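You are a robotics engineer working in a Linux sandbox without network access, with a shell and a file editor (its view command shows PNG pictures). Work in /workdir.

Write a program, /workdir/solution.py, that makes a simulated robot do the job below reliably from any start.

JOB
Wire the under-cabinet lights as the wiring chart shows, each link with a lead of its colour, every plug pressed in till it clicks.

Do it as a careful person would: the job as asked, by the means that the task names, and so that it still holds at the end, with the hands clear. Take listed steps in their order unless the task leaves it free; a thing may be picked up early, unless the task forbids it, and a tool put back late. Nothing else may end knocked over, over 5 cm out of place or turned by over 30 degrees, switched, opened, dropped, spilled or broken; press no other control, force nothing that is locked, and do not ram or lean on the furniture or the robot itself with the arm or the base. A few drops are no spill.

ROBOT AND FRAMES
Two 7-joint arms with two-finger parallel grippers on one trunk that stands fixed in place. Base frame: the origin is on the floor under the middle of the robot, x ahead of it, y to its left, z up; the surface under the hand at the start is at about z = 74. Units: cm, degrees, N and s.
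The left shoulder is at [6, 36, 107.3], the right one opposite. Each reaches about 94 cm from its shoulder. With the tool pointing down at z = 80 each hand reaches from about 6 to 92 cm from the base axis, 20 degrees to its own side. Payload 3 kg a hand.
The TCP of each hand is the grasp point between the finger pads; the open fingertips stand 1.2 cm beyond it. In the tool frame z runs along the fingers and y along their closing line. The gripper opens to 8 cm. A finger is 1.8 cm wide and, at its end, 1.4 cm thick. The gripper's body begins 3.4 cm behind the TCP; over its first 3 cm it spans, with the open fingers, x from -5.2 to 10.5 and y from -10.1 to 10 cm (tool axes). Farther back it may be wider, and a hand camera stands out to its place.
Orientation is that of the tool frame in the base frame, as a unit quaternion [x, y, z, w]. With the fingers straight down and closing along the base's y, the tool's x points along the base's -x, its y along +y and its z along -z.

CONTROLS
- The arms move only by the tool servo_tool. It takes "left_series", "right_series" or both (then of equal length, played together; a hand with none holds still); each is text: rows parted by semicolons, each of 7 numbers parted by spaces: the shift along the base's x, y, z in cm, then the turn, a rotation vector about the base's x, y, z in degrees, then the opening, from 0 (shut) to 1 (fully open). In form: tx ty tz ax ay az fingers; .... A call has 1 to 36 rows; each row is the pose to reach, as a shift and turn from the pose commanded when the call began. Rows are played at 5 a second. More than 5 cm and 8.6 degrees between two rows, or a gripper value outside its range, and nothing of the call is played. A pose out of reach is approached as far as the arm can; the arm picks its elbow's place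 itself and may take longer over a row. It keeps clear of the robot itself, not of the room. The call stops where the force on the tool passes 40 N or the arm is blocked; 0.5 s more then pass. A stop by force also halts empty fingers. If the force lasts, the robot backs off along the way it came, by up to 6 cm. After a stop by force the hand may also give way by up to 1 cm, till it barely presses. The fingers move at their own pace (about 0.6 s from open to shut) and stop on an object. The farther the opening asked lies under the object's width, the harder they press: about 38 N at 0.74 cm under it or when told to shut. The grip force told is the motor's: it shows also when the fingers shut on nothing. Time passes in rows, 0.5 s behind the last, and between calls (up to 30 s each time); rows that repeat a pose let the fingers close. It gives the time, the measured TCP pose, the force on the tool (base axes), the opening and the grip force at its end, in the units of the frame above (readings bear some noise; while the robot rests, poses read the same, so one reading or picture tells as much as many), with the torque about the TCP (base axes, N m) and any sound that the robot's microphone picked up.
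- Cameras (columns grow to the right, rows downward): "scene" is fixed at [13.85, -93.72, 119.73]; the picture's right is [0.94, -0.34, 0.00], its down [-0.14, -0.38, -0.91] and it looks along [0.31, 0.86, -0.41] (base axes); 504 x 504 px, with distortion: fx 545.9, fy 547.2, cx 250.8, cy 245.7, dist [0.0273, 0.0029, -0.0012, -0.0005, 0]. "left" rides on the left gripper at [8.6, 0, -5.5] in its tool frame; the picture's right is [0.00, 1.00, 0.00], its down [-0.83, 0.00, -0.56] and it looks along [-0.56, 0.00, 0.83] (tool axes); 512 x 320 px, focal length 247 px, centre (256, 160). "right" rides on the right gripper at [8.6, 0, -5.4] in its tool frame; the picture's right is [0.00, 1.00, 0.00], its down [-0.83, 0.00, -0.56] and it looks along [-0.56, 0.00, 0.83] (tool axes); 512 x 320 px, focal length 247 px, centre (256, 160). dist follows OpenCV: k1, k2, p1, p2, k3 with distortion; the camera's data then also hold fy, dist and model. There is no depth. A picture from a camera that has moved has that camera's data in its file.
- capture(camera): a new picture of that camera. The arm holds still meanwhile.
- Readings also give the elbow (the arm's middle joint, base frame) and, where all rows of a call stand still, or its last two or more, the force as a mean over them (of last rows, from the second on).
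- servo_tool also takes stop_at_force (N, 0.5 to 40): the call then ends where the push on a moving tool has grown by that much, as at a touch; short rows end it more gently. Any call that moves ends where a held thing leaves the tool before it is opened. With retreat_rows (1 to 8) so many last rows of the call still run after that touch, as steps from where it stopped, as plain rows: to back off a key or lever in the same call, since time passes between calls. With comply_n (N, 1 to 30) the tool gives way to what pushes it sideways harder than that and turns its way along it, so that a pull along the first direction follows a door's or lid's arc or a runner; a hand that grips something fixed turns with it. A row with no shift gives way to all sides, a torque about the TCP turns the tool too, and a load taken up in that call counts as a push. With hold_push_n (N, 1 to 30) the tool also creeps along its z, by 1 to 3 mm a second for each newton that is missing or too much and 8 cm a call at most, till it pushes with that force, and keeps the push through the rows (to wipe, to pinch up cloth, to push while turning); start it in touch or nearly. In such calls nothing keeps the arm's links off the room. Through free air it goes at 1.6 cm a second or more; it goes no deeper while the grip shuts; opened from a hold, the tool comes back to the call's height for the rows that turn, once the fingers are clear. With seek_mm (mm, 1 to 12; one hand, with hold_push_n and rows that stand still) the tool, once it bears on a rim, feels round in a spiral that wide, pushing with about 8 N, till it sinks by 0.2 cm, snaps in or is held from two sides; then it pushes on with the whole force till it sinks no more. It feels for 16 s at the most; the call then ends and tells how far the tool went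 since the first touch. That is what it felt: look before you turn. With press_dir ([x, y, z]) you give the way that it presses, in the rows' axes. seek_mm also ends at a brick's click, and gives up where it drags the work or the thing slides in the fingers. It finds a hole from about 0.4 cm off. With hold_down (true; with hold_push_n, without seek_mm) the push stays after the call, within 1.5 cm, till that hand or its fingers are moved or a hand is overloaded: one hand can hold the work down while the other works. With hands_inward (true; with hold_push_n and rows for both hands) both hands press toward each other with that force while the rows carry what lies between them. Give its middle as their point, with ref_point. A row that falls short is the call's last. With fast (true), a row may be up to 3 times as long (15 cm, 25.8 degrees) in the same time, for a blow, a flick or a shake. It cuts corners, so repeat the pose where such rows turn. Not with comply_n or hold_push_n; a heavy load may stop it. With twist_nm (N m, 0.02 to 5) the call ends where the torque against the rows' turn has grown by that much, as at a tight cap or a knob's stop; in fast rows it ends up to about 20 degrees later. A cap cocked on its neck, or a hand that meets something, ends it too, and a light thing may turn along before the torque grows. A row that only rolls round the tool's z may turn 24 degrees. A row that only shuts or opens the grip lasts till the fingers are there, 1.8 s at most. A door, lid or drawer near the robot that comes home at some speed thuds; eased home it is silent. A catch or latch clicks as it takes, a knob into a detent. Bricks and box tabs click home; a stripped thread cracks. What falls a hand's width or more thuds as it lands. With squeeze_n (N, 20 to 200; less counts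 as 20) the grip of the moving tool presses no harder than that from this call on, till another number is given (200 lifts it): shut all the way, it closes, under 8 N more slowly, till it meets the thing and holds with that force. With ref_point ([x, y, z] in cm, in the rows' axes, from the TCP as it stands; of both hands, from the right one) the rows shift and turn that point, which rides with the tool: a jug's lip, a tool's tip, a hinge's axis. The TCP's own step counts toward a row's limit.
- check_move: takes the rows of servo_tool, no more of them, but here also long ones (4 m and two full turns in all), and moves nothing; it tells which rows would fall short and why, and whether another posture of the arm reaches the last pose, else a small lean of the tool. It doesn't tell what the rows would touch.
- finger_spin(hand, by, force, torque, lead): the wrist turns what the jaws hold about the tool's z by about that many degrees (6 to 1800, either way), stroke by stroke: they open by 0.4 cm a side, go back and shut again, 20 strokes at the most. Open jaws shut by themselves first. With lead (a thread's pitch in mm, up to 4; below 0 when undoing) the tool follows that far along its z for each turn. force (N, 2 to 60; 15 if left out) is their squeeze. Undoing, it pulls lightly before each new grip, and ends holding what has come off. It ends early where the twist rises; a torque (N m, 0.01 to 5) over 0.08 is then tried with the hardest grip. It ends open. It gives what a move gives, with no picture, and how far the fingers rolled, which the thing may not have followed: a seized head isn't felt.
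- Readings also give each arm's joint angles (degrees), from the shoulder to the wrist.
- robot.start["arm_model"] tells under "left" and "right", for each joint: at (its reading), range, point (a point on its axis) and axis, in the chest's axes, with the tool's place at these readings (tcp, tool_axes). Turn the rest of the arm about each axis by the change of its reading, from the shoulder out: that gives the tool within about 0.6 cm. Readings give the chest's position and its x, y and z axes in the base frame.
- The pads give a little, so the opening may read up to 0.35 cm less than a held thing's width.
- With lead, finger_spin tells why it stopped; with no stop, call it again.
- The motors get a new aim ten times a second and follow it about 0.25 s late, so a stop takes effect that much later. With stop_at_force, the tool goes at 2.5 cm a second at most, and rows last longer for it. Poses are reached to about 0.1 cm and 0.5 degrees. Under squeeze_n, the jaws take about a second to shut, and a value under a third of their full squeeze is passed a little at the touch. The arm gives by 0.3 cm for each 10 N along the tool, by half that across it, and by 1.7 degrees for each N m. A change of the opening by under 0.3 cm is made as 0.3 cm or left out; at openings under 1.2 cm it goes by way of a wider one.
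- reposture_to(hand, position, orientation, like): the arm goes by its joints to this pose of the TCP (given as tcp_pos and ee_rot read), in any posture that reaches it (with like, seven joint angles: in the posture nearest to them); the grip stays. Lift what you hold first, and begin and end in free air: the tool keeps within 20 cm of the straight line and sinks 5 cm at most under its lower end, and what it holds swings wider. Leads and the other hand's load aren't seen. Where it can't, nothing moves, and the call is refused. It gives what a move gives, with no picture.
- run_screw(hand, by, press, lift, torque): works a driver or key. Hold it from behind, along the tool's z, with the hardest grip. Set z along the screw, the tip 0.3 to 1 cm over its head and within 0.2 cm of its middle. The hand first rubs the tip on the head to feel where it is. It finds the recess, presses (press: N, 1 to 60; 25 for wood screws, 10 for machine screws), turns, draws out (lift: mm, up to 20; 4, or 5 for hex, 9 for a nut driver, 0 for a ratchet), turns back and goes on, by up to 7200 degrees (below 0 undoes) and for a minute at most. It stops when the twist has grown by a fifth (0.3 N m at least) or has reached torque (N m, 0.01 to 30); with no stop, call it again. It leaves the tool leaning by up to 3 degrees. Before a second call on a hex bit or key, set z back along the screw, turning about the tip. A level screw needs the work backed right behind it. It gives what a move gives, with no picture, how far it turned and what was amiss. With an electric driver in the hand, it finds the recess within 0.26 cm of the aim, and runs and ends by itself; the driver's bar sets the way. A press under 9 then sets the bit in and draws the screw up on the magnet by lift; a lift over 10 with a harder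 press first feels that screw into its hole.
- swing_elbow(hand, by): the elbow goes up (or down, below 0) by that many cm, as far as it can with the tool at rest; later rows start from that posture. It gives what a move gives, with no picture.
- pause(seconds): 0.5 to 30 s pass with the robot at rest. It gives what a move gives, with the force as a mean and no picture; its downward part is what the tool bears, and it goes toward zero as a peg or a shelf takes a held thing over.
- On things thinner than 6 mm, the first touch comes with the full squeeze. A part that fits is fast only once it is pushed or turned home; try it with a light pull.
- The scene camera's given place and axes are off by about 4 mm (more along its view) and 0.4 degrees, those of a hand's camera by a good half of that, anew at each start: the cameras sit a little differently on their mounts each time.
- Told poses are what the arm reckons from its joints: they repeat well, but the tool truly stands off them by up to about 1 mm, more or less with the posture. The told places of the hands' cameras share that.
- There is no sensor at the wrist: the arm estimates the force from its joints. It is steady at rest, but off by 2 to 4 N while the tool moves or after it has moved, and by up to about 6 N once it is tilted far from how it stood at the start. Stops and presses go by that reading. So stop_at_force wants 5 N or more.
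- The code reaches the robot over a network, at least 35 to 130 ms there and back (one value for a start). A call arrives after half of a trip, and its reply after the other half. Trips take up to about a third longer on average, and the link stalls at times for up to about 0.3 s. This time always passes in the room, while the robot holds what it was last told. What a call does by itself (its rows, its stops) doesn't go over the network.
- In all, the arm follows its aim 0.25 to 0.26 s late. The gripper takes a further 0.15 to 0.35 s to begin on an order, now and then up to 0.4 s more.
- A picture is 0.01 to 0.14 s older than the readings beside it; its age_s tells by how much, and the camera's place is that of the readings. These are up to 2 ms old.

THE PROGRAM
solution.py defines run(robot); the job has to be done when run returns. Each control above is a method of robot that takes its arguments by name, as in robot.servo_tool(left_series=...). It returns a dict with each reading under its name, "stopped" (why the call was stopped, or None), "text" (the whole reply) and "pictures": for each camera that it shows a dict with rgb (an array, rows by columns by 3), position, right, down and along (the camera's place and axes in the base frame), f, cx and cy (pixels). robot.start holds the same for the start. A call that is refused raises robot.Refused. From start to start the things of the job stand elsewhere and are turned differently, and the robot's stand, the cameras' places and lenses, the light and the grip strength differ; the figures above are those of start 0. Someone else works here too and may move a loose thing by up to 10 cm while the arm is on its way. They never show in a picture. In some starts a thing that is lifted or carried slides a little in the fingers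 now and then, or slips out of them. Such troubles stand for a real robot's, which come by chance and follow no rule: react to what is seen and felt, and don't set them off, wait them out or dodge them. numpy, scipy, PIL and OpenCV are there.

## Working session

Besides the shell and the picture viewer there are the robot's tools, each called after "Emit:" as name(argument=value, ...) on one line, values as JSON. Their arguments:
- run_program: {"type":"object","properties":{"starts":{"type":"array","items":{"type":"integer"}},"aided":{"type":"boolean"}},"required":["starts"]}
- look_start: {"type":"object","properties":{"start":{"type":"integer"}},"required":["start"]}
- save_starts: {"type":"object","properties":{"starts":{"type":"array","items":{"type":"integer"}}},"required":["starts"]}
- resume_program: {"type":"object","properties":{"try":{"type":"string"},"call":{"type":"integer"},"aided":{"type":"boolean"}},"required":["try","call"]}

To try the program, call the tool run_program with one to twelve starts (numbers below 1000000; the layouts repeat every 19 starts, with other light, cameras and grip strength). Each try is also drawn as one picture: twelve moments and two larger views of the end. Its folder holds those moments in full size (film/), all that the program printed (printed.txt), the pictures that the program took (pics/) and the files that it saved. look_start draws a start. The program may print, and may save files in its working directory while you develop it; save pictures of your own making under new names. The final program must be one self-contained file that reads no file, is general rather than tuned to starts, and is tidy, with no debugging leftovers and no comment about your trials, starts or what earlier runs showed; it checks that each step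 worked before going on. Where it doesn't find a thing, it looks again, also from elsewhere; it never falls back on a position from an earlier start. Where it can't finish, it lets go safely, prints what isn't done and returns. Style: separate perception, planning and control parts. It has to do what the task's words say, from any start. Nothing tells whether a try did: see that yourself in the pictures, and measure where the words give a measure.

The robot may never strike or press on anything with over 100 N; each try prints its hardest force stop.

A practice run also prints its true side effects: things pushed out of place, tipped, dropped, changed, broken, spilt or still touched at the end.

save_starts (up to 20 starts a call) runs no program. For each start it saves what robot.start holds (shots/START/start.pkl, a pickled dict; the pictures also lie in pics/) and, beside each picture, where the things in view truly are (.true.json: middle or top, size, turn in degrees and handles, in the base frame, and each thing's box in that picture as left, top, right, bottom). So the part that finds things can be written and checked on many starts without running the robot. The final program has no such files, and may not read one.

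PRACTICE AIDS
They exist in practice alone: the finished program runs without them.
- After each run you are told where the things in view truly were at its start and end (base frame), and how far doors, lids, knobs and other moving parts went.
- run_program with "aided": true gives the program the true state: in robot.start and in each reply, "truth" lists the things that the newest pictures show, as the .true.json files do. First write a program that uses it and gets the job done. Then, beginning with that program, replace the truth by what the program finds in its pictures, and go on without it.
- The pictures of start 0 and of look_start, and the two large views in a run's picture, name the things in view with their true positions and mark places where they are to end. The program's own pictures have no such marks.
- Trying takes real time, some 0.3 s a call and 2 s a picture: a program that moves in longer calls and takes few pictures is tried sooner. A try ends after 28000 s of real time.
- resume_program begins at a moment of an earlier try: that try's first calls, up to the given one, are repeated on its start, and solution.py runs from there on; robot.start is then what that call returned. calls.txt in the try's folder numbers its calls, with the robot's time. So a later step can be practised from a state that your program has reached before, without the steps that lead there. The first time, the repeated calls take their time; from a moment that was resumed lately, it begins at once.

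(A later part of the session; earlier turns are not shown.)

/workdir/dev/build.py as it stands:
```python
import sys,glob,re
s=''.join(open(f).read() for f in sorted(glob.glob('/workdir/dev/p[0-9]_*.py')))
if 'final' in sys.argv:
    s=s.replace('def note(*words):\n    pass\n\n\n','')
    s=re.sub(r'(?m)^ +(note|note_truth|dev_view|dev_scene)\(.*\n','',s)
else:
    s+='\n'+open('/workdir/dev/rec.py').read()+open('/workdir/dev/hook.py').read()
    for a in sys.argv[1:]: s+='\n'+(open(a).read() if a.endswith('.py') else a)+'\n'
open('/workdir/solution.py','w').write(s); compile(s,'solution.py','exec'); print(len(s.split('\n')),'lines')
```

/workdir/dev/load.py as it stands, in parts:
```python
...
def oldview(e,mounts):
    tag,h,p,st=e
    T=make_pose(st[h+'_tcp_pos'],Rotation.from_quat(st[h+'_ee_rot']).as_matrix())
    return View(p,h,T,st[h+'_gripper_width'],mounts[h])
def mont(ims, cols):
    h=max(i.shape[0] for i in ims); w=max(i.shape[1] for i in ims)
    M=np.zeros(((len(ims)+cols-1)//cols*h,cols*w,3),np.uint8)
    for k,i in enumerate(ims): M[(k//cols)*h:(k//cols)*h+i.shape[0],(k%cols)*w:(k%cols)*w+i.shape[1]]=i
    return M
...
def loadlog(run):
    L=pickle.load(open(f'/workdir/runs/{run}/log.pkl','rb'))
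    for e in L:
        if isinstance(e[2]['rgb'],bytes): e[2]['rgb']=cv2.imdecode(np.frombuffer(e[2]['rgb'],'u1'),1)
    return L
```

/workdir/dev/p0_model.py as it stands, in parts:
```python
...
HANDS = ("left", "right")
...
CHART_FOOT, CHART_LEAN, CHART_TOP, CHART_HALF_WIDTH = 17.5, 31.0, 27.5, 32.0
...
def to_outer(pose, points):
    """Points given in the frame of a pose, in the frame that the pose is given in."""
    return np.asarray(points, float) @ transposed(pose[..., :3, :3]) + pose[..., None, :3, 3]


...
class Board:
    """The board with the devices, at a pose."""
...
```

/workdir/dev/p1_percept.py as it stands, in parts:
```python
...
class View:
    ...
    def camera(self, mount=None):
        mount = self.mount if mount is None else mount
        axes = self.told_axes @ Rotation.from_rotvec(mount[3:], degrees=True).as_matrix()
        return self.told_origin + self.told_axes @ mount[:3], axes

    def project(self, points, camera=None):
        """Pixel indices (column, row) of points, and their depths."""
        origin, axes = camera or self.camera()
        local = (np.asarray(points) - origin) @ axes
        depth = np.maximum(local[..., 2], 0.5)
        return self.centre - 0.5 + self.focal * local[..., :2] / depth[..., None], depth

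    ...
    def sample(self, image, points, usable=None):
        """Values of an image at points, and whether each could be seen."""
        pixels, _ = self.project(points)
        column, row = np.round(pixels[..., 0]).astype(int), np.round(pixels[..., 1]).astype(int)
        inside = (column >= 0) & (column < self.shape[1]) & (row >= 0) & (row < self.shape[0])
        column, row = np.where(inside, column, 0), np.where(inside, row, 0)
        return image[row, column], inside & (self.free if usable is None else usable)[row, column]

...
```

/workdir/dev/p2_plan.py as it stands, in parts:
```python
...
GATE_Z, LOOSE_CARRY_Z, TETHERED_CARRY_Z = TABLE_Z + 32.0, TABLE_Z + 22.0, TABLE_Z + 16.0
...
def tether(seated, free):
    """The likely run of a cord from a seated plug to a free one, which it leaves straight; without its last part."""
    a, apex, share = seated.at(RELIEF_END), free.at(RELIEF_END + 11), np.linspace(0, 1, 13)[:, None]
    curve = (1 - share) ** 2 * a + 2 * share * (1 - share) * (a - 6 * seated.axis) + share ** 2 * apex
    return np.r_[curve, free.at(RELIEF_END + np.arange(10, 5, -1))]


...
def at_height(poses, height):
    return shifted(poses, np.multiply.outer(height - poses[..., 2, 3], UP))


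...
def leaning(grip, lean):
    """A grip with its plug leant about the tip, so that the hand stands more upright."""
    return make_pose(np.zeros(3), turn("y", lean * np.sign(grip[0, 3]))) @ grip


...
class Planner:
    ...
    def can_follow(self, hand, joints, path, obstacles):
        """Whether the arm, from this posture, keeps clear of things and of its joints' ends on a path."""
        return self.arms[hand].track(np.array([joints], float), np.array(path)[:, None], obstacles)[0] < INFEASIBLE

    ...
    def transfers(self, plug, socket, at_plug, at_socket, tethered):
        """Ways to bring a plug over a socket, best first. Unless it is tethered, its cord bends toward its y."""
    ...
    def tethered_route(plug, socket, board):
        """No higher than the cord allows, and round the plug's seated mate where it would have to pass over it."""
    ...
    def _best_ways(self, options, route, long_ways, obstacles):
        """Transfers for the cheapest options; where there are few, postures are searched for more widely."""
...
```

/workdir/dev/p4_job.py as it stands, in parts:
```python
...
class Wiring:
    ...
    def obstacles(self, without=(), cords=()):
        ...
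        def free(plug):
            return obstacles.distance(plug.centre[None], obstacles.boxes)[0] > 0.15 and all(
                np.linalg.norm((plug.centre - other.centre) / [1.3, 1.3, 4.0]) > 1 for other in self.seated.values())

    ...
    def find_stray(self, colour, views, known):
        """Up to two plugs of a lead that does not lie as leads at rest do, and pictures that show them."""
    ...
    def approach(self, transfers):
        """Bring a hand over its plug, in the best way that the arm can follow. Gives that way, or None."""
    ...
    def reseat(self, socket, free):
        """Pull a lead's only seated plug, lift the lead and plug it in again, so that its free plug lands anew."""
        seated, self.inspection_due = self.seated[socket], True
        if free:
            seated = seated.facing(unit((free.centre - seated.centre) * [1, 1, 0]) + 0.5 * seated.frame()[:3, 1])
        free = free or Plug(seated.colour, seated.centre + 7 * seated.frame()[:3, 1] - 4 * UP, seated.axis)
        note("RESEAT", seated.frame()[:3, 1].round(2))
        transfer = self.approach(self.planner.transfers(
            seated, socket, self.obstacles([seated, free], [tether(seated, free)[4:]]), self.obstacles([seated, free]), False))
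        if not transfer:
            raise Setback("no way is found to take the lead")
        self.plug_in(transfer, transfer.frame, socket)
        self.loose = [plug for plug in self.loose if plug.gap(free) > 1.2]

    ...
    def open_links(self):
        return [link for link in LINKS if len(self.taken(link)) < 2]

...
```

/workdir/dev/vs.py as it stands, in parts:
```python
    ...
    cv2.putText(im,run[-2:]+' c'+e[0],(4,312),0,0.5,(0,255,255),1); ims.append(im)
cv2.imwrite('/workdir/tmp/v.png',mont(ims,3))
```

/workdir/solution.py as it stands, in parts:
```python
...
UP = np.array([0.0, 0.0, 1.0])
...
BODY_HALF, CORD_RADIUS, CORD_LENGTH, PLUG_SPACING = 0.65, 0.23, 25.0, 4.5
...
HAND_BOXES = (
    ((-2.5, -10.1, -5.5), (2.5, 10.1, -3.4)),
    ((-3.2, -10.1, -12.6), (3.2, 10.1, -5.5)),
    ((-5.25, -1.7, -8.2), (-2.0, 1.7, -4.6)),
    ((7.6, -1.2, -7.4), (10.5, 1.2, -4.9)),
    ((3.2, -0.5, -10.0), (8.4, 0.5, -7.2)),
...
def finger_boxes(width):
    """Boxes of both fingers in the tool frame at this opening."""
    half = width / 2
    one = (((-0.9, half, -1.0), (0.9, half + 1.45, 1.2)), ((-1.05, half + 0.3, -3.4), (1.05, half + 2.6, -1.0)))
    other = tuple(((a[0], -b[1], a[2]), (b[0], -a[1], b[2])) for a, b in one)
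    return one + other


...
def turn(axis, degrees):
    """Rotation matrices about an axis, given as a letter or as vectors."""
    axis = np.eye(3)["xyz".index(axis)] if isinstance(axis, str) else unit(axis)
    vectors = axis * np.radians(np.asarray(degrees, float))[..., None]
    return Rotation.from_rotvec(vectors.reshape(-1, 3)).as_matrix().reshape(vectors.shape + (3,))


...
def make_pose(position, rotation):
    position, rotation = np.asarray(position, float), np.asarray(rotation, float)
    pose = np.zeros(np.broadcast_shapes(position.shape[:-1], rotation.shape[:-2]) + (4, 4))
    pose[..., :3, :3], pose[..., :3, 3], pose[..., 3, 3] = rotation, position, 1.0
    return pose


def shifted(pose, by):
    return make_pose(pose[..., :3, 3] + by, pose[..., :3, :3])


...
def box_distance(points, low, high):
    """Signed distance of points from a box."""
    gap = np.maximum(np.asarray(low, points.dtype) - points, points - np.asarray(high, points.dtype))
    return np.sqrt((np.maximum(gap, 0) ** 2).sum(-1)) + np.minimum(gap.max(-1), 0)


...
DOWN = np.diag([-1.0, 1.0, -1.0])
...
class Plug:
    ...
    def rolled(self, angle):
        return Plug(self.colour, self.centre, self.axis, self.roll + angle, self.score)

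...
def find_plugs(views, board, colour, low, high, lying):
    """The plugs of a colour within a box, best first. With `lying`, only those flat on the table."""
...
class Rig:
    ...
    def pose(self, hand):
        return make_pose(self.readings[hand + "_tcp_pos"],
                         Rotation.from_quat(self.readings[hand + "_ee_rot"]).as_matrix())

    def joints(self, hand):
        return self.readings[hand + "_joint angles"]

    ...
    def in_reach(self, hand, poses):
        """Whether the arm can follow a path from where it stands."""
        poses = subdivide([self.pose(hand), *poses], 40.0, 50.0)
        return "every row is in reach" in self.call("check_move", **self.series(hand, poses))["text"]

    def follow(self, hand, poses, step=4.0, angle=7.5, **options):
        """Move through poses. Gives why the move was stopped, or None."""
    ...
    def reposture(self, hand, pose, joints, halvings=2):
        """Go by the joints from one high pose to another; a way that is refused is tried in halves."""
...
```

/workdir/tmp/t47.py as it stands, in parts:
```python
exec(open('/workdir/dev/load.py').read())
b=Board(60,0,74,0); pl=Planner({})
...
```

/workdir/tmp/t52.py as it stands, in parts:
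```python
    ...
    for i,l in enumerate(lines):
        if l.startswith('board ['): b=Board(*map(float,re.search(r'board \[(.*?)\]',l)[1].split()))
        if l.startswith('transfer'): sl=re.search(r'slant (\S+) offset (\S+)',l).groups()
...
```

```bash
cd /workdir && cat > tmp/t60.py <<'EOF'
exec(open('/workdir/dev/load.py').read())
import os
runs={}
for f in sorted(glob.glob('runs/03[16]_*/log.pkl')+glob.glob('runs/028_*/log.pkl')):
    r=f.split('/')[1]; runs[int(r.split('start')[1])%19]=r
ims=[]
for k in sorted(runs):
    r=runs[k]; L=loadlog(r); line=[l for l in open(f'runs/{r}/trace.txt') if l.startswith('board [')][-1]
    b=Board(*map(float,re.search(r'board \[(.*?)\]',line)[1].split()))
    s,y=np.meshgrid(np.linspace(13.5,5.0,85),np.linspace(17,-17,340),indexing='ij'); a=np.radians(CHART_LEAN)
    P=to_outer(b.pose,np.dstack([CHART_FOOT+s*np.sin(a),y,s*np.cos(a)]).reshape(-1,3)).reshape(85,340,3)
    best=None
    for e in L:
        if e[1]=='scene': continue
        v=oldview(e,{h:np.zeros(6) for h in HANDS}); _,seen=v.sample(v.free,P[::5,::5]); sc=seen.mean()-0.004*np.linalg.norm(v.camera()[0]-P[40,170])
        if best is None or sc>best[0]: best=(sc,v)
    px=best[1].project(P)[0].astype(np.float32); im=cv2.remap(best[1].rgb[:,:,::-1].copy(),px[...,0],px[...,1],cv2.INTER_CUBIC)
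    cv2.putText(im,str(k),(315,80),0,0.5,(0,0,255),2); ims.append(im)
cv2.imwrite('tmp/v.png',mont(ims,4)); print(sorted(runs))
EOF
python tmp/t60.py
```

```text
[0, 1, 2, 3, 4, 5, 6, 7, 8, 9, 10, 11, 12, 13, 14, 15, 16, 17, 18]
```

View /workdir/tmp/v.png

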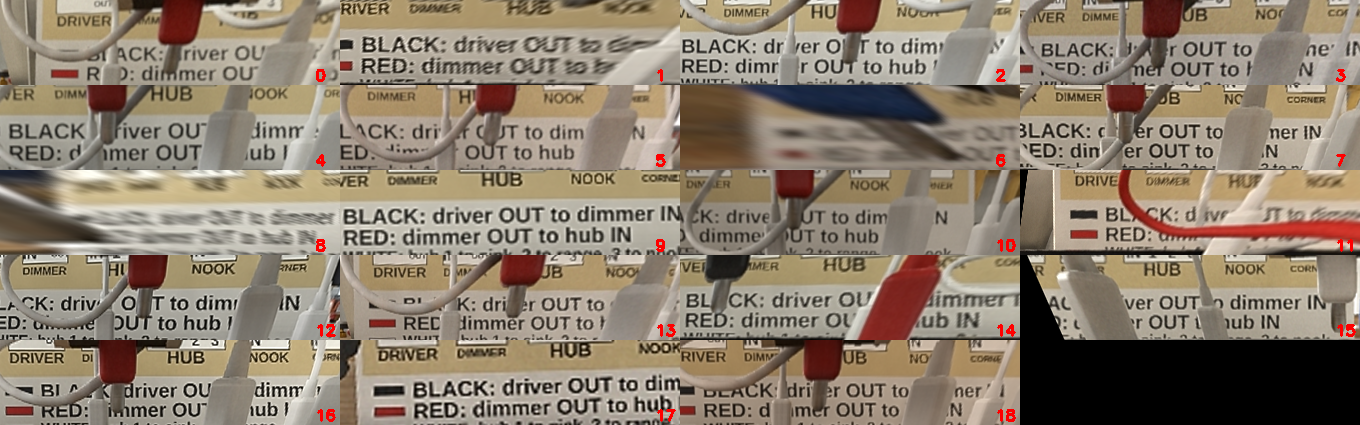

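```bash
cd /workdir && sed -i 's/np.linspace(13.5,5.0,85),np.linspace(17,-17,340)/np.linspace(10.0,0.0,85),np.linspace(21,-21,340)/; s/for e in L:/for e in L[:11]:/' tmp/t60.py && python tmp/t60.py
```

```text
[0, 1, 2, 3, 4, 5, 6, 7, 8, 9, 10, 11, 12, 13, 14, 15, 16, 17, 18]
```

View /workdir/tmp/v.png

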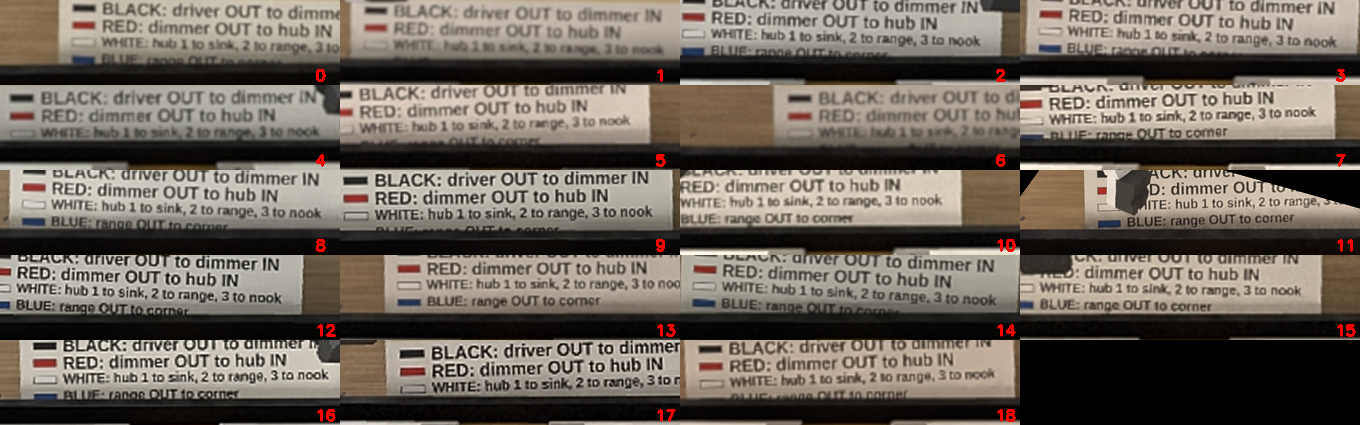

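```bash
cd /workdir && awk 'length>120 {print FNR": "$0}' solution.py
```

```text
680: # Sockets in which a plug bound for the back row may rest, to be gripped anew more steeply than it could be on the table.
739:         self.cords = np.concatenate([np.zeros((0, 4))] + [np.c_[cord, np.full(len(cord), CORD_RADIUS)] for cord in cords])
772:         return np.minimum.reduce([box_distance(local, *box) for box in HAND_BOXES + finger_boxes(width)]) - spheres[:, 3]
1047:             options += [(cost[k], plug.rolled(roll - held), seated.rolled(rolls[k] - held), held, grip, leaning(grip, lean))
1051:         return [transfer for transfer in self._best_ways(options, self.tethered_route(plug, socket, board), (False,), at_socket)
1095:             arc = [shifted(home, back * board.pose[:3, 0] + up * UP) for back, up in ((19, 18), (9, 15), (3, 8), (0, 0))]
1294:             if "force" not in (self.rig.follow(hand, [pose, at_height(pose, GATE_Z - 5)], step=1.5, stop_at_force=12) or ""):
1306:         """Bring a hand to its gate, with the other one out of the way. Tells whether it can follow a path from there."""
1316:         return self.planner.can_follow(hand, rig.joints(hand), [entry.gate, *path], obstacles) and rig.in_reach(hand, path)
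1339:             self.rig.reposture("right", make_pose([42.0, y, GATE_Z], turn("y", -10) @ DOWN), [35, 10, 0, 125, 0, 60, 35])
1392:         plugs = [plug for plug in find_plugs(views, self.board, colour, low, high, False) if plug.score > 0.62 and free(plug)]
1447:             plugs, views = self.find_stray(colour, views, [] if doubted else [plug for lead, _ in leads for plug in lead])
1551:         """Take the plug in this frame to a socket and press it in. If that fails, it is put back. The hand ends clear."""
1598:             seated, socket, self.obstacles([seated, free], [tether(seated, free)[4:]]), self.obstacles([seated, free]), False))
1651:         return min((link for link in self.open_links() if self.failures[link[0]] < self.PATIENCE), key=urgency, default=None)
```

```bash
cd /workdir && python - <<'EOF'
def edit(p,pairs):
    s=open(p).read()
    for a,b in pairs:
        assert s.count(a)==1,(p,a,s.count(a)); s=s.replace(a,b)
    open(p,'w').write(s)
edit('dev/p2_plan.py',[
("# Sockets in which a plug bound for the back row may rest, to be gripped anew more steeply than it could be on the table.",
 "# Sockets in which a plug bound for the back row may rest, to be gripped anew more steeply than on the table."),
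("""        self.cords = np.concatenate([np.zeros((0, 4))] + [np.c_[cord, np.full(len(cord), CORD_RADIUS)] for cord in cords])
""","""        cords = np.concatenate([np.zeros((0, 3)), *cords])
        self.cords = np.c_[cords, np.full(len(cords), CORD_RADIUS)]
"""),
("""        return np.minimum.reduce([box_distance(local, *box) for box in HAND_BOXES + finger_boxes(width)]) - spheres[:, 3]
""","""        distances = [box_distance(local, *box) for box in HAND_BOXES + finger_boxes(width)]
        return np.minimum.reduce(distances) - spheres[:, 3]
"""),
("""            options += [(cost[k], plug.rolled(roll - held), seated.rolled(rolls[k] - held), held, grip, leaning(grip, lean))
""","""            options += [(cost[k], plug.rolled(roll - held), seated.rolled(rolls[k] - held), held,
                         grip, leaning(grip, lean))
"""),
("""        return [transfer for transfer in self._best_ways(options, self.tethered_route(plug, socket, board), (False,), at_socket)
                if transfer.entry.cost < self.FAIR_COST + 3 * self.variety]
""","""        ways = self._best_ways(options, self.tethered_route(plug, socket, board), (False,), at_socket)
        return [transfer for transfer in ways if transfer.entry.cost < self.FAIR_COST + 3 * self.variety]
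"""),
("""            arc = [shifted(home, back * board.pose[:3, 0] + up * UP) for back, up in ((19, 18), (9, 15), (3, 8), (0, 0))]
""","""            arc = [shifted(home, back * board.pose[:3, 0] + up * UP)
                   for back, up in ((19, 18), (9, 15), (3, 8), (0, 0))]
"""),
])
edit('dev/p4_job.py',[
("""            if "force" not in (self.rig.follow(hand, [pose, at_height(pose, GATE_Z - 5)], step=1.5, stop_at_force=12) or ""):
""","""            stopped = self.rig.follow(hand, [pose, at_height(pose, GATE_Z - 5)], step=1.5, stop_at_force=12)
            if "force" not in (stopped or ""):
"""),
("Bring a hand to its gate, with the other one out of the way. Tells whether it can follow a path from there.",
 "Bring a hand to its gate, with the other one parked. Tells whether it can follow a path from there."),
("""        return self.planner.can_follow(hand, rig.joints(hand), [entry.gate, *path], obstacles) and rig.in_reach(hand, path)
""","""        return (self.planner.can_follow(hand, rig.joints(hand), [entry.gate, *path], obstacles)
                and rig.in_reach(hand, path))
"""),
("""            self.rig.reposture("right", make_pose([42.0, y, GATE_Z], turn("y", -10) @ DOWN), [35, 10, 0, 125, 0, 60, 35])
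""","""            lookout = make_pose([42.0, y, GATE_Z], turn("y", -10) @ DOWN)
            self.rig.reposture("right", lookout, [35, 10, 0, 125, 0, 60, 35])
"""),
("""        plugs = [plug for plug in find_plugs(views, self.board, colour, low, high, False) if plug.score > 0.62 and free(plug)]
""","""        plugs = [plug for plug in find_plugs(views, self.board, colour, low, high, False)
                 if plug.score > 0.62 and free(plug)]
"""),
("""            plugs, views = self.find_stray(colour, views, [] if doubted else [plug for lead, _ in leads for plug in lead])
""","""            known = [] if doubted else [plug for lead, _ in leads for plug in lead]
            plugs, views = self.find_stray(colour, views, known)
"""),
("Take the plug in this frame to a socket and press it in. If that fails, it is put back. The hand ends clear.",
 "Take the plug in this frame to a socket and press it in, or else put it back. The hand ends clear."),
("""        transfer = self.approach(self.planner.transfers(
            seated, socket, self.obstacles([seated, free], [tether(seated, free)[4:]]), self.obstacles([seated, free]), False))
""","""        at_plug, at_socket = self.obstacles([seated, free], [tether(seated, free)[4:]]), self.obstacles([seated, free])
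        transfer = self.approach(self.planner.transfers(seated, socket, at_plug, at_socket, False))
"""),
("""        return min((link for link in self.open_links() if self.failures[link[0]] < self.PATIENCE), key=urgency, default=None)
""","""        links = [link for link in self.open_links() if self.failures[link[0]] < self.PATIENCE]
        return min(links, key=urgency, default=None)
"""),
])
EOF
python dev/build.py final; awk 'length>120' solution.py | wc -l; mkdir -p dev/old/v037 && cp dev/p*.py solution.py dev/old/v037/
```

```text
1700 lines
0
```

Emit:
run_program(starts=[144,145,146,147,148,149,150,151,152,153,154,155], aided=false)

```text
start 144: the program ran to its end; ended at 888 s after 362 calls; force stops 0; side effects: none; picture: runs/037_start144/film.png
truly, at the start (base frame, cm): black link lead middle [43.2, 46.0, 74.3]; black barrel plug middle [51.7, 48.5, 74.6], turned -88.0 degrees; black barrel plug middle [51.6, 44.7, 74.6], turned -83.0 degrees; red link lead middle [49.2, 38.3, 74.3]; red barrel plug middle [57.6, 36.2, 74.6], turned -118.0 degrees; red barrel plug middle [55.5, 32.2, 74.6], turned -118.0 degrees; white link lead middle [47.8, 19.0, 74.3]; white barrel plug middle [55.2, 23.7, 74.6], turned -72.0 degrees; white barrel plug middle [56.6, 19.4, 74.6], turned -72.0 degrees; white link lead middle [46.5, 2.9, 74.3]; white barrel plug middle [54.2, 6.9, 74.6], turned -78.0 degrees; white barrel plug middle [55.2, 2.5, 74.6], turned -78.0 degrees; white link lead middle [46.6, -26.2, 74.3]; white barrel plug middle [54.4, -22.2, 74.6], turned -78.0 degrees; white barrel plug middle [55.4, -26.6, 74.6], turned -78.0 degrees; blue link lead middle [38.9, -11.5, 74.3]
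truly, at the end (base frame, cm): black link lead middle [67.2, 33.5, 86.9]; black barrel plug middle [64.0, 31.2, 79.9], turned 60.0 degrees; black barrel plug middle [63.9, 38.4, 80.2], turned 40.0 degrees; red link lead middle [64.7, 20.1, 88.0]; red barrel plug middle [64.0, 16.8, 79.8], turned 79.0 degrees; red barrel plug middle [63.9, 24.7, 79.8], turned 30.0 degrees; white link lead middle [67.6, 18.8, 83.2]; white barrel plug middle [71.9, 18.0, 79.2], turned 81.0 degrees; white barrel plug middle [63.9, 12.6, 79.8], turned 41.0 degrees; white link lead middle [67.9, 2.8, 82.8]; white barrel plug middle [63.9, 8.4, 79.8], turned 160.0 degrees; white barrel plug middle [71.9, 4.0, 79.3], turned 99.0 degrees; white link lead middle [63.7, 0.6, 87.2]; white barrel plug middle [63.9, 4.2, 79.8], turned 140.0 degrees; white barrel plug middle [63.9, -4.2, 79.2], turned 99.0 degrees; blue link lead middle [68.6, -20.0, 87.4]

start 145: the program ran to its end; ended at 878 s after 368 calls; force stops 1, the hardest at 40 N; side effects: none; picture: runs/037_start145/film.png
truly, at the start (base frame, cm): black link lead middle [31.1, 26.4, 74.3]; black barrel plug middle [37.9, 31.8, 74.6], turned -66.0 degrees; black barrel plug middle [39.8, 27.7, 74.6], turned -66.0 degrees; red link lead middle [37.9, 12.0, 74.3]; red barrel plug middle [44.4, 17.8, 74.6], turned -63.0 degrees; red barrel plug middle [46.5, 13.8, 74.6], turned -63.0 degrees; white link lead middle [43.5, 1.5, 74.3]; white barrel plug middle [50.5, 6.7, 74.6], turned -68.0 degrees; white barrel plug middle [52.2, 2.6, 74.6], turned -68.0 degrees; white link lead middle [37.7, -8.7, 74.3]; white barrel plug middle [44.5, -3.2, 74.6], turned -66.0 degrees; white barrel plug middle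 [46.3, -7.3, 74.6], turned -66.0 degrees; white link lead middle [43.0, -27.9, 74.3]; white barrel plug middle [51.6, -29.5, 74.6], turned -115.0 degrees; white barrel plug middle [49.7, -33.6, 74.6], turned -115.0 degrees; blue link lead middle [41.5, -18.7, 74.3]
truly, at the end (base frame, cm): black link lead middle [58.0, 26.0, 87.6]; black barrel plug middle [58.9, 28.4, 80.3], turned 151.0 degrees; black barrel plug middle [59.0, 21.3, 79.9], turned 100.0 degrees; red link lead middle [59.8, 10.1, 88.0]; red barrel plug middle [58.9, 6.8, 79.8], turned 80.0 degrees; red barrel plug middle [58.9, 14.7, 79.8], turned 31.0 degrees; white link lead middle [62.9, -7.5, 83.5]; white barrel plug middle [58.9, -1.6, 79.8], turned 140.0 degrees; white barrel plug middle [66.9, -6.0, 79.2], turned 101.0 degrees; white link lead middle [62.8, 8.3, 82.4]; white barrel plug middle [66.9, 8.0, 79.2], turned 81.0 degrees; white barrel plug middle [58.9, 2.6, 79.8], turned -20.0 degrees; white link lead middle [58.9, -9.6, 87.3]; white barrel plug middle [58.9, -5.9, 79.9], turned 140.0 degrees; white barrel plug middle [58.9, -14.2, 79.2], turned 101.0 degrees; blue link lead middle [63.9, -29.4, 87.3]

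start 146: the program ran to its end; ended at 886 s after 368 calls; force stops 0; side effects: none; picture: runs/037_start146/film.png
truly, at the start (base frame, cm): black link lead middle [35.4, 34.2, 74.3]; black barrel plug middle [43.4, 37.8, 74.6], turned -80.0 degrees; black barrel plug middle [44.1, 33.4, 74.6], turned -80.0 degrees; red link lead middle [33.6, 15.4, 74.3]; red barrel plug middle [40.7, 20.5, 74.6], turned -69.0 degrees; red barrel plug middle [42.3, 16.3, 74.6], turned -69.0 degrees; white link lead middle [44.1, 7.3, 74.3]; white barrel plug middle [52.4, 9.8, 74.6], turned -88.0 degrees; white barrel plug middle [52.6, 5.3, 74.6], turned -88.0 degrees; white link lead middle [43.1, -8.8, 74.3]; white barrel plug middle [51.8, -7.9, 74.6], turned -99.0 degrees; white barrel plug middle [51.1, -12.4, 74.6], turned -99.0 degrees; white link lead middle [31.3, -24.7, 74.3]; white barrel plug middle [39.8, -22.8, 74.6], turned -92.0 degrees; white barrel plug middle [39.6, -27.3, 74.6], turned -92.0 degrees; blue link lead middle [30.8, -10.1, 74.3]
truly, at the end (base frame, cm): black link lead middle [57.5, 26.2, 87.3]; black barrel plug middle [58.9, 28.5, 80.2], turned 151.0 degrees; black barrel plug middle [58.9, 21.3, 79.8], turned 71.0 degrees; red barrel plug middle [58.9, 14.7, 79.8], turned 151.0 degrees; white link lead middle [62.6, 8.8, 83.1]; white barrel plug middle [66.9, 8.0, 79.2], turned 81.0 degrees; white barrel plug middle [58.9, -5.8, 79.8], turned 139.0 degrees; blue link lead middle [64.0, -29.1, 87.2]; blue barrel plug middle [66.9, -32.0, 79.2], turned 140.0 degrees; blue barrel plug middle [58.9, -28.2, 79.2], turned 31.0 degrees; leg socket middle [35.5, -61.1, 76.3], turned -90.0 degrees; leg socket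 middle [35.5, -72.6, 76.3], turned -90.0 degrees; leg socket middle [44.3, -61.1, 76.3], turned -90.0 degrees; leg socket middle [44.3, -72.6, 76.3], turned -90.0 degrees; toe kick clip middle [53.9, -63.0, 75.5], turned -90.0 degrees; toe kick clip middle [53.9, -72.0, 75.5], turned -90.0 degrees

start 147: the program ran to its end; ended at 3255 s after 1461 calls; force stops 2, the hardest at 59 N; side effects: none; picture: runs/037_start147/film.png
truly, at the start (base frame, cm): black link lead middle [38.2, 24.0, 74.3]; black barrel plug middle [46.4, 27.1, 74.6], turned -84.0 degrees; black barrel plug middle [46.9, 22.6, 74.6], turned -84.0 degrees; red link lead middle [25.7, 4.1, 74.3]; red barrel plug middle [34.0, 6.5, 74.6], turned -88.0 degrees; red barrel plug middle [34.1, 2.0, 74.6], turned -88.0 degrees; white link lead middle [32.7, -6.8, 74.3]; white barrel plug middle [41.3, -5.5, 74.6], turned -96.0 degrees; white barrel plug middle [40.9, -9.9, 74.6], turned -96.0 degrees; white link lead middle [34.4, -19.5, 74.5]; white barrel plug middle [41.8, -15.1, 74.6], turned -72.0 degrees; white barrel plug middle [43.1, -18.8, 74.7], turned -72.0 degrees; white link lead middle [38.3, -39.5, 74.3]; white barrel plug middle [46.8, -37.3, 74.6], turned -90.0 degrees; white barrel plug middle [46.8, -41.8, 74.6], turned -90.0 degrees; blue link lead middle [37.2, -25.4, 74.3]
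truly, at the end (base frame, cm): red link lead middle [57.5, -0.5, 81.7]; red barrel plug middle [53.8, -3.2, 79.9], turned 71.0 degrees; red barrel plug middle [53.9, 4.8, 79.9], turned 44.0 degrees; white link lead middle [56.8, -4.8, 81.9]; white barrel plug middle [61.9, -2.0, 79.2], turned 180.0 degrees; white barrel plug middle [55.4, -9.2, 79.4], turned -91.0 degrees; white link lead middle [56.3, -16.3, 84.3]; white barrel plug middle [53.9, -11.6, 80.0], turned 134.0 degrees; white barrel plug middle [61.9, -16.0, 79.3], turned 90.0 degrees; white link lead middle [52.9, -9.0, 83.8]; white barrel plug middle [53.9, -7.3, 79.9], turned 91.0 degrees; white barrel plug middle [53.8, -15.6, 80.4], turned -89.0 degrees; blue link lead middle [60.2, -37.1, 83.0]; blue barrel plug middle [61.9, -42.0, 79.2], turned 89.0 degrees; blue barrel plug middle [53.9, -38.2, 79.2], turned 31.0 degrees; leg socket middle [30.5, -71.1, 76.3], turned -90.0 degrees
The white link needs another try: the fingers hold no plug.
The white link needs another try: the plug does not go home.
The white link needs another try: the right hand did not arrive: stopped in row 7 (right hand): the force on the tool passed its limit at 59 N (the readings are from after the stop); the commanded pose is now the measured one.
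The white link needs another try: the right hand did not arrive: stopped in row 6 (right hand): the force on the tool passed its limit at 58 N (the readings are from after the stop); the commanded pose is now the measured one.
The white link needs another try: no loose white lead is to be seen.
The white link needs another try: no loose white lead is to be seen.
The white link needs another try: no loose white lead is to be seen.
The white link needs another try: no loose white lead is to be seen.
The white link needs another try: no loose white lead is to be seen.
The white link needs another try: no loose white lead is to be seen.
The white link needs another try: no loose white lead is to be seen.
The white link needs another try: no loose white lead is to be seen.
The white link needs another try: no loose white lead is to be seen.
The white link needs another try: no loose white lead is to be seen.
The white link needs another try: no loose white lead is to be seen.
Not done: the white link between hub 3 and nook IN.

start 148: the program ran to its end; ended at 1214 s after 510 calls; force stops 0; side effects: none; picture: runs/037_start148/film.png
truly, at the start (base frame, cm): black link lead middle [37.2, 40.4, 74.3]; black barrel plug middle [45.8, 41.9, 74.6], turned -95.0 degrees; black barrel plug middle [45.4, 37.4, 74.6], turned -95.0 degrees; red link lead middle [40.7, 25.7, 74.3]; red barrel plug middle [48.7, 29.1, 74.6], turned -82.0 degrees; red barrel plug middle [49.4, 24.6, 74.6], turned -82.0 degrees; white link lead middle [45.3, 14.1, 74.3]; white barrel plug middle [53.9, 15.4, 74.6], turned -96.0 degrees; white barrel plug middle [53.4, 10.9, 74.6], turned -96.0 degrees; white link lead middle [47.0, -3.5, 74.3]; white barrel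 plug middle [55.4, -1.0, 74.6], turned -88.0 degrees; white barrel plug middle [55.5, -5.5, 74.6], turned -88.0 degrees; white link lead middle [42.4, -18.0, 74.3]; white barrel plug middle [50.6, -21.1, 74.6], turned -125.0 degrees; white barrel plug middle [48.0, -24.8, 74.6], turned -125.0 degrees; blue link lead middle [47.1, -11.1, 74.3]
truly, at the end (base frame, cm): black link lead middle [64.6, 29.1, 88.3]; black barrel plug middle [63.9, 26.3, 79.8], turned 69.0 degrees; black barrel plug middle [63.9, 33.5, 80.3], turned 40.0 degrees; red link lead middle [64.6, 16.3, 87.3]; red barrel plug middle [63.9, 19.7, 79.8], turned 150.0 degrees; red barrel plug middle [64.0, 11.8, 79.8], turned 70.0 degrees; white link lead middle [67.6, 13.7, 83.4]; white barrel plug middle [71.9, 13.0, 79.3], turned 80.0 degrees; white barrel plug middle [63.9, 7.6, 79.8], turned 41.0 degrees; white link lead middle [68.0, -2.2, 82.6]; white barrel plug middle [63.9, 3.4, 79.8], turned 159.0 degrees; white barrel plug middle [71.9, -1.0, 79.2], turned 99.0 degrees; white link lead middle [63.9, -4.6, 87.3]; white barrel plug middle [63.9, -0.8, 79.8], turned 140.0 degrees; white barrel plug middle [63.8, -9.2, 79.3], turned 100.0 degrees; blue link lead middle [69.4, -22.8, 85.4]
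The white link needs another try: something is in the fingers' way.
The white link needs another try: something is in the fingers' way.
The white link needs another try: something is in the fingers' way.

start 149: the program ran to its end; ended at 902 s after 367 calls; force stops 0; side effects: none; picture: runs/037_start149/film.png
truly, at the start (base frame, cm): black link lead middle [39.1, 24.0, 74.3]; black barrel plug middle [47.2, 27.1, 74.6], turned -84.0 degrees; black barrel plug middle [47.7, 22.6, 74.6], turned -84.0 degrees; red link lead middle [38.0, 11.1, 74.4]; red barrel plug middle [46.7, 11.7, 74.6], turned -101.0 degrees; red barrel plug middle [45.7, 7.3, 74.7], turned -101.0 degrees; white link lead middle [45.3, 6.5, 74.3]; white barrel plug middle [53.1, 10.3, 74.6], turned -79.0 degrees; white barrel plug middle [54.0, 5.9, 74.6], turned -79.0 degrees; white link lead middle [46.4, -0.3, 74.3]; white barrel plug middle [55.1, -0.8, 74.6], turned -108.0 degrees; white barrel plug middle [53.7, -5.1, 74.6], turned -108.0 degrees; white link lead middle [47.7, -40.4, 74.3]; white barrel plug middle [56.3, -39.0, 74.6], turned -95.0 degrees; white barrel plug middle [55.9, -43.4, 74.6], turned -95.0 degrees; blue link lead middle [35.5, -20.4, 74.3]
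truly, at the end (base frame, cm): black link lead middle [62.3, 21.3, 87.2]; black barrel plug middle [63.9, 23.5, 80.2], turned 151.0 degrees; black barrel plug middle [63.8, 16.3, 79.9], turned 71.0 degrees; red link lead middle [64.8, 6.1, 87.3]; red barrel plug middle [63.9, 9.7, 79.8], turned 131.0 degrees; red barrel plug middle [63.9, 1.8, 79.8], turned 80.0 degrees; white link lead middle [63.9, -14.6, 87.2]; white barrel plug middle [63.9, -10.8, 79.8], turned 140.0 degrees; white barrel plug middle [63.8, -19.2, 79.3], turned 92.0 degrees; white link lead middle [69.8, -5.9, 84.3]; white barrel plug middle [71.9, -11.0, 79.2], turned 90.0 degrees; white barrel plug middle [63.9, -6.7, 79.9], turned 40.0 degrees; white link lead middle [67.6, 3.6, 82.5]; white barrel plug middle [71.9, 3.0, 79.2], turned 80.0 degrees; white barrel plug middle [63.9, -2.5, 79.8], turned 40.0 degrees; blue link lead middle [68.9, -34.4, 87.2]

start 150: the program ran to its end; ended at 1945 s after 833 calls; force stops 0; side effects: none; picture: runs/037_start150/film.png
truly, at the start (base frame, cm): black link lead middle [41.8, 37.4, 74.3]; black barrel plug middle [50.5, 37.5, 74.6], turned -105.0 degrees; black barrel plug middle [49.4, 33.1, 74.6], turned -105.0 degrees; red link lead middle [38.3, 22.7, 74.3]; red barrel plug middle [45.2, 28.0, 74.6], turned -67.0 degrees; red barrel plug middle [47.0, 23.9, 74.6], turned -67.0 degrees; white link lead middle [40.1, 13.4, 74.3]; white barrel plug middle [48.8, 13.9, 74.6], turned -101.0 degrees; white barrel plug middle [47.9, 9.5, 74.7], turned -101.0 degrees; white link lead middle [48.3, 10.1, 74.3]; white barrel plug middle [56.9, 8.4, 74.6], turned -115.0 degrees; white barrel plug middle [55.0,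 4.4, 74.6], turned -115.0 degrees; white link lead middle [44.4, -29.6, 74.3]; white barrel plug middle [52.1, -25.6, 74.6], turned -78.0 degrees; white barrel plug middle [53.1, -30.0, 74.6], turned -77.0 degrees; blue link lead middle [39.7, -17.9, 74.3]
truly, at the end (base frame, cm): black link lead middle [63.4, 30.8, 87.6]; black barrel plug middle [63.9, 33.5, 80.2], turned 150.0 degrees; black barrel plug middle [63.9, 26.3, 79.8], turned 71.0 degrees; red link lead middle [61.9, 16.6, 86.7]; red barrel plug middle [64.0, 19.6, 79.9], turned 151.0 degrees; red barrel plug middle [63.9, 11.8, 79.8], turned 111.0 degrees; white link lead middle [69.2, 0.6, 81.2]; white barrel plug middle [63.9, 3.4, 79.8], turned 49.0 degrees; white barrel plug middle [71.9, -1.1, 79.5], turned 21.0 degrees; white link lead middle [68.9, 12.0, 80.9]; white barrel plug middle [63.9, 7.6, 79.8], turned 90.0 degrees; white barrel plug middle [72.0, 13.0, 79.2], turned -9.0 degrees; white link lead middle [63.4, -4.5, 87.2]; white barrel plug middle [63.9, -0.9, 79.9], turned 140.0 degrees; white barrel plug middle [63.9, -9.2, 79.2], turned 101.0 degrees; blue link lead middle [68.7, -24.7, 87.3]
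The white link needs another try: the fingers hold no plug.

start 151: the program ran to its end; ended at 872 s after 359 calls; force stops 0; side effects: none; picture: runs/037_start151/film.png
truly, at the start (base frame, cm): black link lead middle [39.7, 26.1, 74.3]; black barrel plug middle [47.2, 30.6, 74.6], turned -74.0 degrees; black barrel plug middle [48.4, 26.3, 74.6], turned -74.0 degrees; red link lead middle [53.7, 19.1, 74.3]; red barrel plug middle [60.5, 24.5, 74.6], turned -66.0 degrees; red barrel plug middle [62.4, 20.4, 74.6], turned -66.0 degrees; white link lead middle [45.1, 8.5, 74.3]; white barrel plug middle [53.8, 8.4, 74.6], turned -106.0 degrees; white barrel plug middle [52.6, 4.0, 74.6], turned -106.0 degrees; white link lead middle [48.5, -3.9, 74.3]; white barrel plug middle [57.0, -5.5, 74.6], turned -116.0 degrees; white barrel plug middle [55.1, -9.6, 74.6], turned -116.0 degrees; white link lead middle [48.9, -26.9, 74.3]; white barrel plug middle [57.3, -29.3, 74.6], turned -121.0 degrees; white barrel plug middle [55.0, -33.1, 74.6], turned -120.0 degrees; blue link lead middle [51.1, -16.6, 74.3]
truly, at the end (base frame, cm): black link lead middle [69.0, 25.6, 87.7]; black barrel plug middle [68.9, 28.5, 80.2], turned 150.0 degrees; black barrel plug middle [68.9, 21.3, 79.8], turned 71.0 degrees; red link lead middle [69.2, 10.1, 88.0]; red barrel plug middle [68.9, 6.8, 79.8], turned 80.0 degrees; red barrel plug middle [68.9, 14.7, 79.8], turned -20.0 degrees; white link lead middle [72.7, 8.9, 83.4]; white barrel plug middle [76.9, 8.0, 79.2], turned 81.0 degrees; white barrel plug middle [68.9, 2.7, 79.8], turned 40.0 degrees; white link lead middle [72.7, -7.3, 83.9]; white barrel plug middle [68.9, -1.6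, 79.8], turned 150.0 degrees; white barrel plug middle [76.9, -6.0, 79.2], turned 91.0 degrees; white link lead middle [68.1, -9.3, 87.3]; white barrel plug middle [68.9, -5.8, 79.8], turned 151.0 degrees; white barrel plug middle [68.8, -14.2, 79.3], turned 101.0 degrees; blue link lead middle [74.3, -27.9, 85.6]

start 152: the program ran to its end; ended at 930 s after 372 calls; force stops 2, the hardest at 48 N; side effects: none; picture: runs/037_start152/film.png
truly, at the start (base frame, cm): black link lead middle [31.7, 18.5, 74.3]; black barrel plug middle [37.2, 25.3, 74.6], turned -54.0 degrees; black barrel plug middle [39.8, 21.6, 74.6], turned -54.0 degrees; red link lead middle [30.0, 6.7, 74.3]; red barrel plug middle [38.6, 7.8, 74.6], turned -97.0 degrees; red barrel plug middle [38.1, 3.4, 74.6], turned -97.0 degrees; white link lead middle [31.4, -2.5, 74.3]; white barrel plug middle [39.8, -5.0, 74.6], turned -121.0 degrees; white barrel plug middle [37.5, -8.8, 74.6], turned -121.0 degrees; white link lead middle [35.5, -18.9, 74.3]; white barrel plug middle [44.0, -16.8, 74.6], turned -91.0 degrees; white barrel plug middle [43.9, -21.3, 74.6], turned -91.0 degrees; white link lead middle [34.2, -43.2, 74.3]; white barrel plug middle [43.0, -42.8, 74.6], turned -102.0 degrees; white barrel plug middle [42.0, -47.2, 74.6], turned -102.0 degrees; blue link lead middle [38.9, -32.1, 74.3]
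truly, at the end (base frame, cm): black link lead middle [54.7, 15.4, 87.6]; black barrel plug middle [53.9, 18.5, 80.2], turned 131.0 degrees; black barrel plug middle [53.9, 11.3, 79.8], turned 70.0 degrees; red link lead middle [54.8, 0.2, 88.0]; red barrel plug middle [53.8, -3.2, 79.9], turned 91.0 degrees; red barrel plug middle [53.9, 4.7, 79.8], turned 40.0 degrees; white link lead middle [57.7, -1.3, 83.0]; white barrel plug middle [61.9, -2.0, 79.2], turned 81.0 degrees; white barrel plug middle [53.9, -7.4, 79.8], turned 30.0 degrees; white link lead middle [59.7, -11.1, 84.0]; white barrel plug middle [61.9, -16.0, 79.2], turned 91.0 degrees; white barrel plug middle [53.9, -11.6, 79.8], turned -19.0 degrees; white link lead middle [54.2, -19.6, 87.2]; white barrel plug middle [53.9, -15.8, 79.8], turned 140.0 degrees; white barrel plug middle [53.9, -24.2, 79.2], turned 100.0 degrees; blue link lead middle [58.9, -39.3, 87.2]

start 153: the program ran to its end; ended at 882 s after 379 calls; force stops 0; side effects: none; picture: runs/037_start153/film.png
truly, at the start (base frame, cm): black link lead middle [43.3, 40.5, 74.3]; black barrel plug middle [51.8, 38.2, 74.6], turned -120.0 degrees; black barrel plug middle [49.5, 34.3, 74.6], turned -120.0 degrees; red link lead middle [40.3, 23.2, 74.3]; red barrel plug middle [49.0, 22.8, 74.6], turned -108.0 degrees; red barrel plug middle [47.6, 18.5, 74.6], turned -108.0 degrees; white link lead middle [41.1, 3.6, 74.3]; white barrel plug middle [46.5, 10.5, 74.6], turned -53.0 degrees; white barrel plug middle [49.2, 6.9, 74.6], turned -53.0 degrees; white link lead middle [39.7, -4.8, 74.3]; white barrel plug middle [47.9, -2.3, 74.6], turned -85.0 degrees; white barrel plug middle [48.3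, -6.8, 74.6], turned -85.0 degrees; white link lead middle [37.4, -27.5, 74.3]; white barrel plug middle [45.0, -23.3, 74.6], turned -76.0 degrees; white barrel plug middle [46.1, -27.7, 74.6], turned -76.0 degrees; blue link lead middle [30.6, -11.8, 74.3]
truly, at the end (base frame, cm): black link lead middle [62.8, 29.7, 86.1]; black barrel plug middle [58.9, 26.3, 79.8], turned 71.0 degrees; black barrel plug middle [58.9, 33.5, 80.2], turned 39.0 degrees; red link lead middle [58.4, 16.6, 87.4]; red barrel plug middle [58.9, 19.7, 79.8], turned 150.0 degrees; red barrel plug middle [58.8, 11.8, 79.9], turned 80.0 degrees; white link lead middle [63.7, -1.7, 81.8]; white barrel plug middle [58.9, 3.4, 79.8], turned 160.0 degrees; white barrel plug middle [66.8, -1.0, 79.3], turned 91.0 degrees; white link lead middle [58.1, -4.2, 87.2]; white barrel plug middle [58.9, -0.8, 79.8], turned 150.0 degrees; white barrel plug middle [58.8, -9.2, 79.3], turned 90.0 degrees; white link lead middle [62.7, 13.4, 82.3]; white barrel plug middle [66.9, 13.0, 79.2], turned 81.0 degrees; white barrel plug middle [58.9, 7.6, 79.8], turned -20.0 degrees; blue link lead middle [63.3, -25.2, 87.4]

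start 154: the program ran to its end; ended at 903 s after 363 calls; force stops 0; side effects: none; picture: runs/037_start154/film.png
truly, at the start (base frame, cm): black link lead middle [33.5, 29.3, 74.3]; black barrel plug middle [42.2, 28.7, 74.6], turned -109.0 degrees; black barrel plug middle [40.7, 24.4, 74.6], turned -109.0 degrees; red link lead middle [41.1, 11.1, 74.3]; red barrel plug middle [49.2, 14.3, 74.6], turned -83.0 degrees; red barrel plug middle [49.8, 9.9, 74.6], turned -83.0 degrees; white link lead middle [40.8, 3.3, 74.3]; white barrel plug middle [49.5, 2.9, 74.6], turned -107.0 degrees; white barrel plug middle [48.2, -1.4, 74.6], turned -107.0 degrees; white link lead middle [49.1, -6.0, 74.3]; white barrel plug middle [57.5, -3.6, 74.6], turned -89.0 degrees; white barrel plug middle [57.6, -8.1, 74.6], turned -89.0 degrees; white link lead middle [39.0, -33.4, 74.3]; white barrel plug middle [46.4, -28.6, 74.6], turned -72.0 degrees; white barrel plug middle [47.8, -32.9, 74.6], turned -72.0 degrees; blue link lead middle [36.0, -16.9, 74.3]
truly, at the end (base frame, cm): black link lead middle [63.6, 20.7, 87.7]; black barrel plug middle [63.9, 23.5, 80.2], turned 150.0 degrees; black barrel plug middle [63.9, 16.3, 79.8], turned 70.0 degrees; red link lead middle [64.9, 5.9, 87.3]; red barrel plug middle [63.9, 9.7, 79.8], turned 150.0 degrees; red barrel plug middle [63.9, 1.8, 79.9], turned 90.0 degrees; white link lead middle [67.6, 3.8, 82.8]; white barrel plug middle [71.9, 3.0, 79.2], turned 81.0 degrees; white barrel plug middle [63.9, -2.3, 79.9], turned 31.0 degrees; white link lead middle [69.9, -6.0, 83.2]; white barrel plug middle [71.9, -11.0, 79.2], turned 90.0 degrees; white barrel plug middle [63.9, -6.6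, 79.8], turned -19.0 degrees; white link lead middle [63.0, -14.2, 87.1]; white barrel plug middle [63.9, -10.8, 79.8], turned 140.0 degrees; white barrel plug middle [63.9, -19.2, 79.2], turned 100.0 degrees; blue link lead middle [68.7, -34.7, 87.3]

start 155: the program ran to its end; ended at 949 s after 376 calls; force stops 0; side effects: none; picture: runs/037_start155/film.png
truly, at the start (base frame, cm): black link lead middle [39.9, 33.9, 74.3]; black barrel plug middle [48.7, 33.9, 74.6], turned -105.0 degrees; black barrel plug middle [47.5, 29.5, 74.6], turned -105.0 degrees; red link lead middle [45.5, 22.7, 74.3]; red barrel plug middle [54.2, 22.7, 74.6], turned -105.0 degrees; red barrel plug middle [53.0, 18.3, 74.6], turned -105.0 degrees; white link lead middle [50.8, 8.2, 74.3]; white barrel plug middle [59.1, 10.9, 74.6], turned -87.0 degrees; white barrel plug middle [59.3, 6.4, 74.6], turned -87.0 degrees; white link lead middle [51.1, -12.1, 74.3]; white barrel plug middle [58.0, -6.8, 74.6], turned -67.0 degrees; white barrel plug middle [59.7, -10.9, 74.6], turned -67.0 degrees; white link lead middle [43.6, -24.8, 74.3]; white barrel plug middle [52.2, -23.1, 74.6], turned -93.0 degrees; white barrel plug middle [51.9, -27.6, 74.6], turned -93.0 degrees; blue link lead middle [50.3, -21.3, 74.3]
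truly, at the end (base frame, cm): black link lead middle [69.5, 24.1, 88.3]; black barrel plug middle [68.9, 21.3, 79.8], turned 79.0 degrees; black barrel plug middle [68.9, 28.5, 80.2], turned 40.0 degrees; red link lead middle [68.5, 11.7, 87.4]; red barrel plug middle [68.9, 14.7, 79.8], turned 150.0 degrees; red barrel plug middle [68.9, 6.8, 79.8], turned 79.0 degrees; white link lead middle [72.7, 8.9, 83.1]; white barrel plug middle [76.9, 8.0, 79.2], turned 81.0 degrees; white barrel plug middle [68.9, 2.6, 79.8], turned 40.0 degrees; white link lead middle [75.0, -1.0, 84.2]; white barrel plug middle [76.9, -6.0, 79.2], turned 90.0 degrees; white barrel plug middle [68.9, -1.6, 79.8], turned 30.0 degrees; white link lead middle [69.4, -9.7, 87.2]; white barrel plug middle [68.9, -5.8, 79.8], turned 139.0 degrees; white barrel plug middle [68.9, -14.2, 79.2], turned 91.0 degrees; blue link lead middle [76.0, -28.2, 82.6]
```

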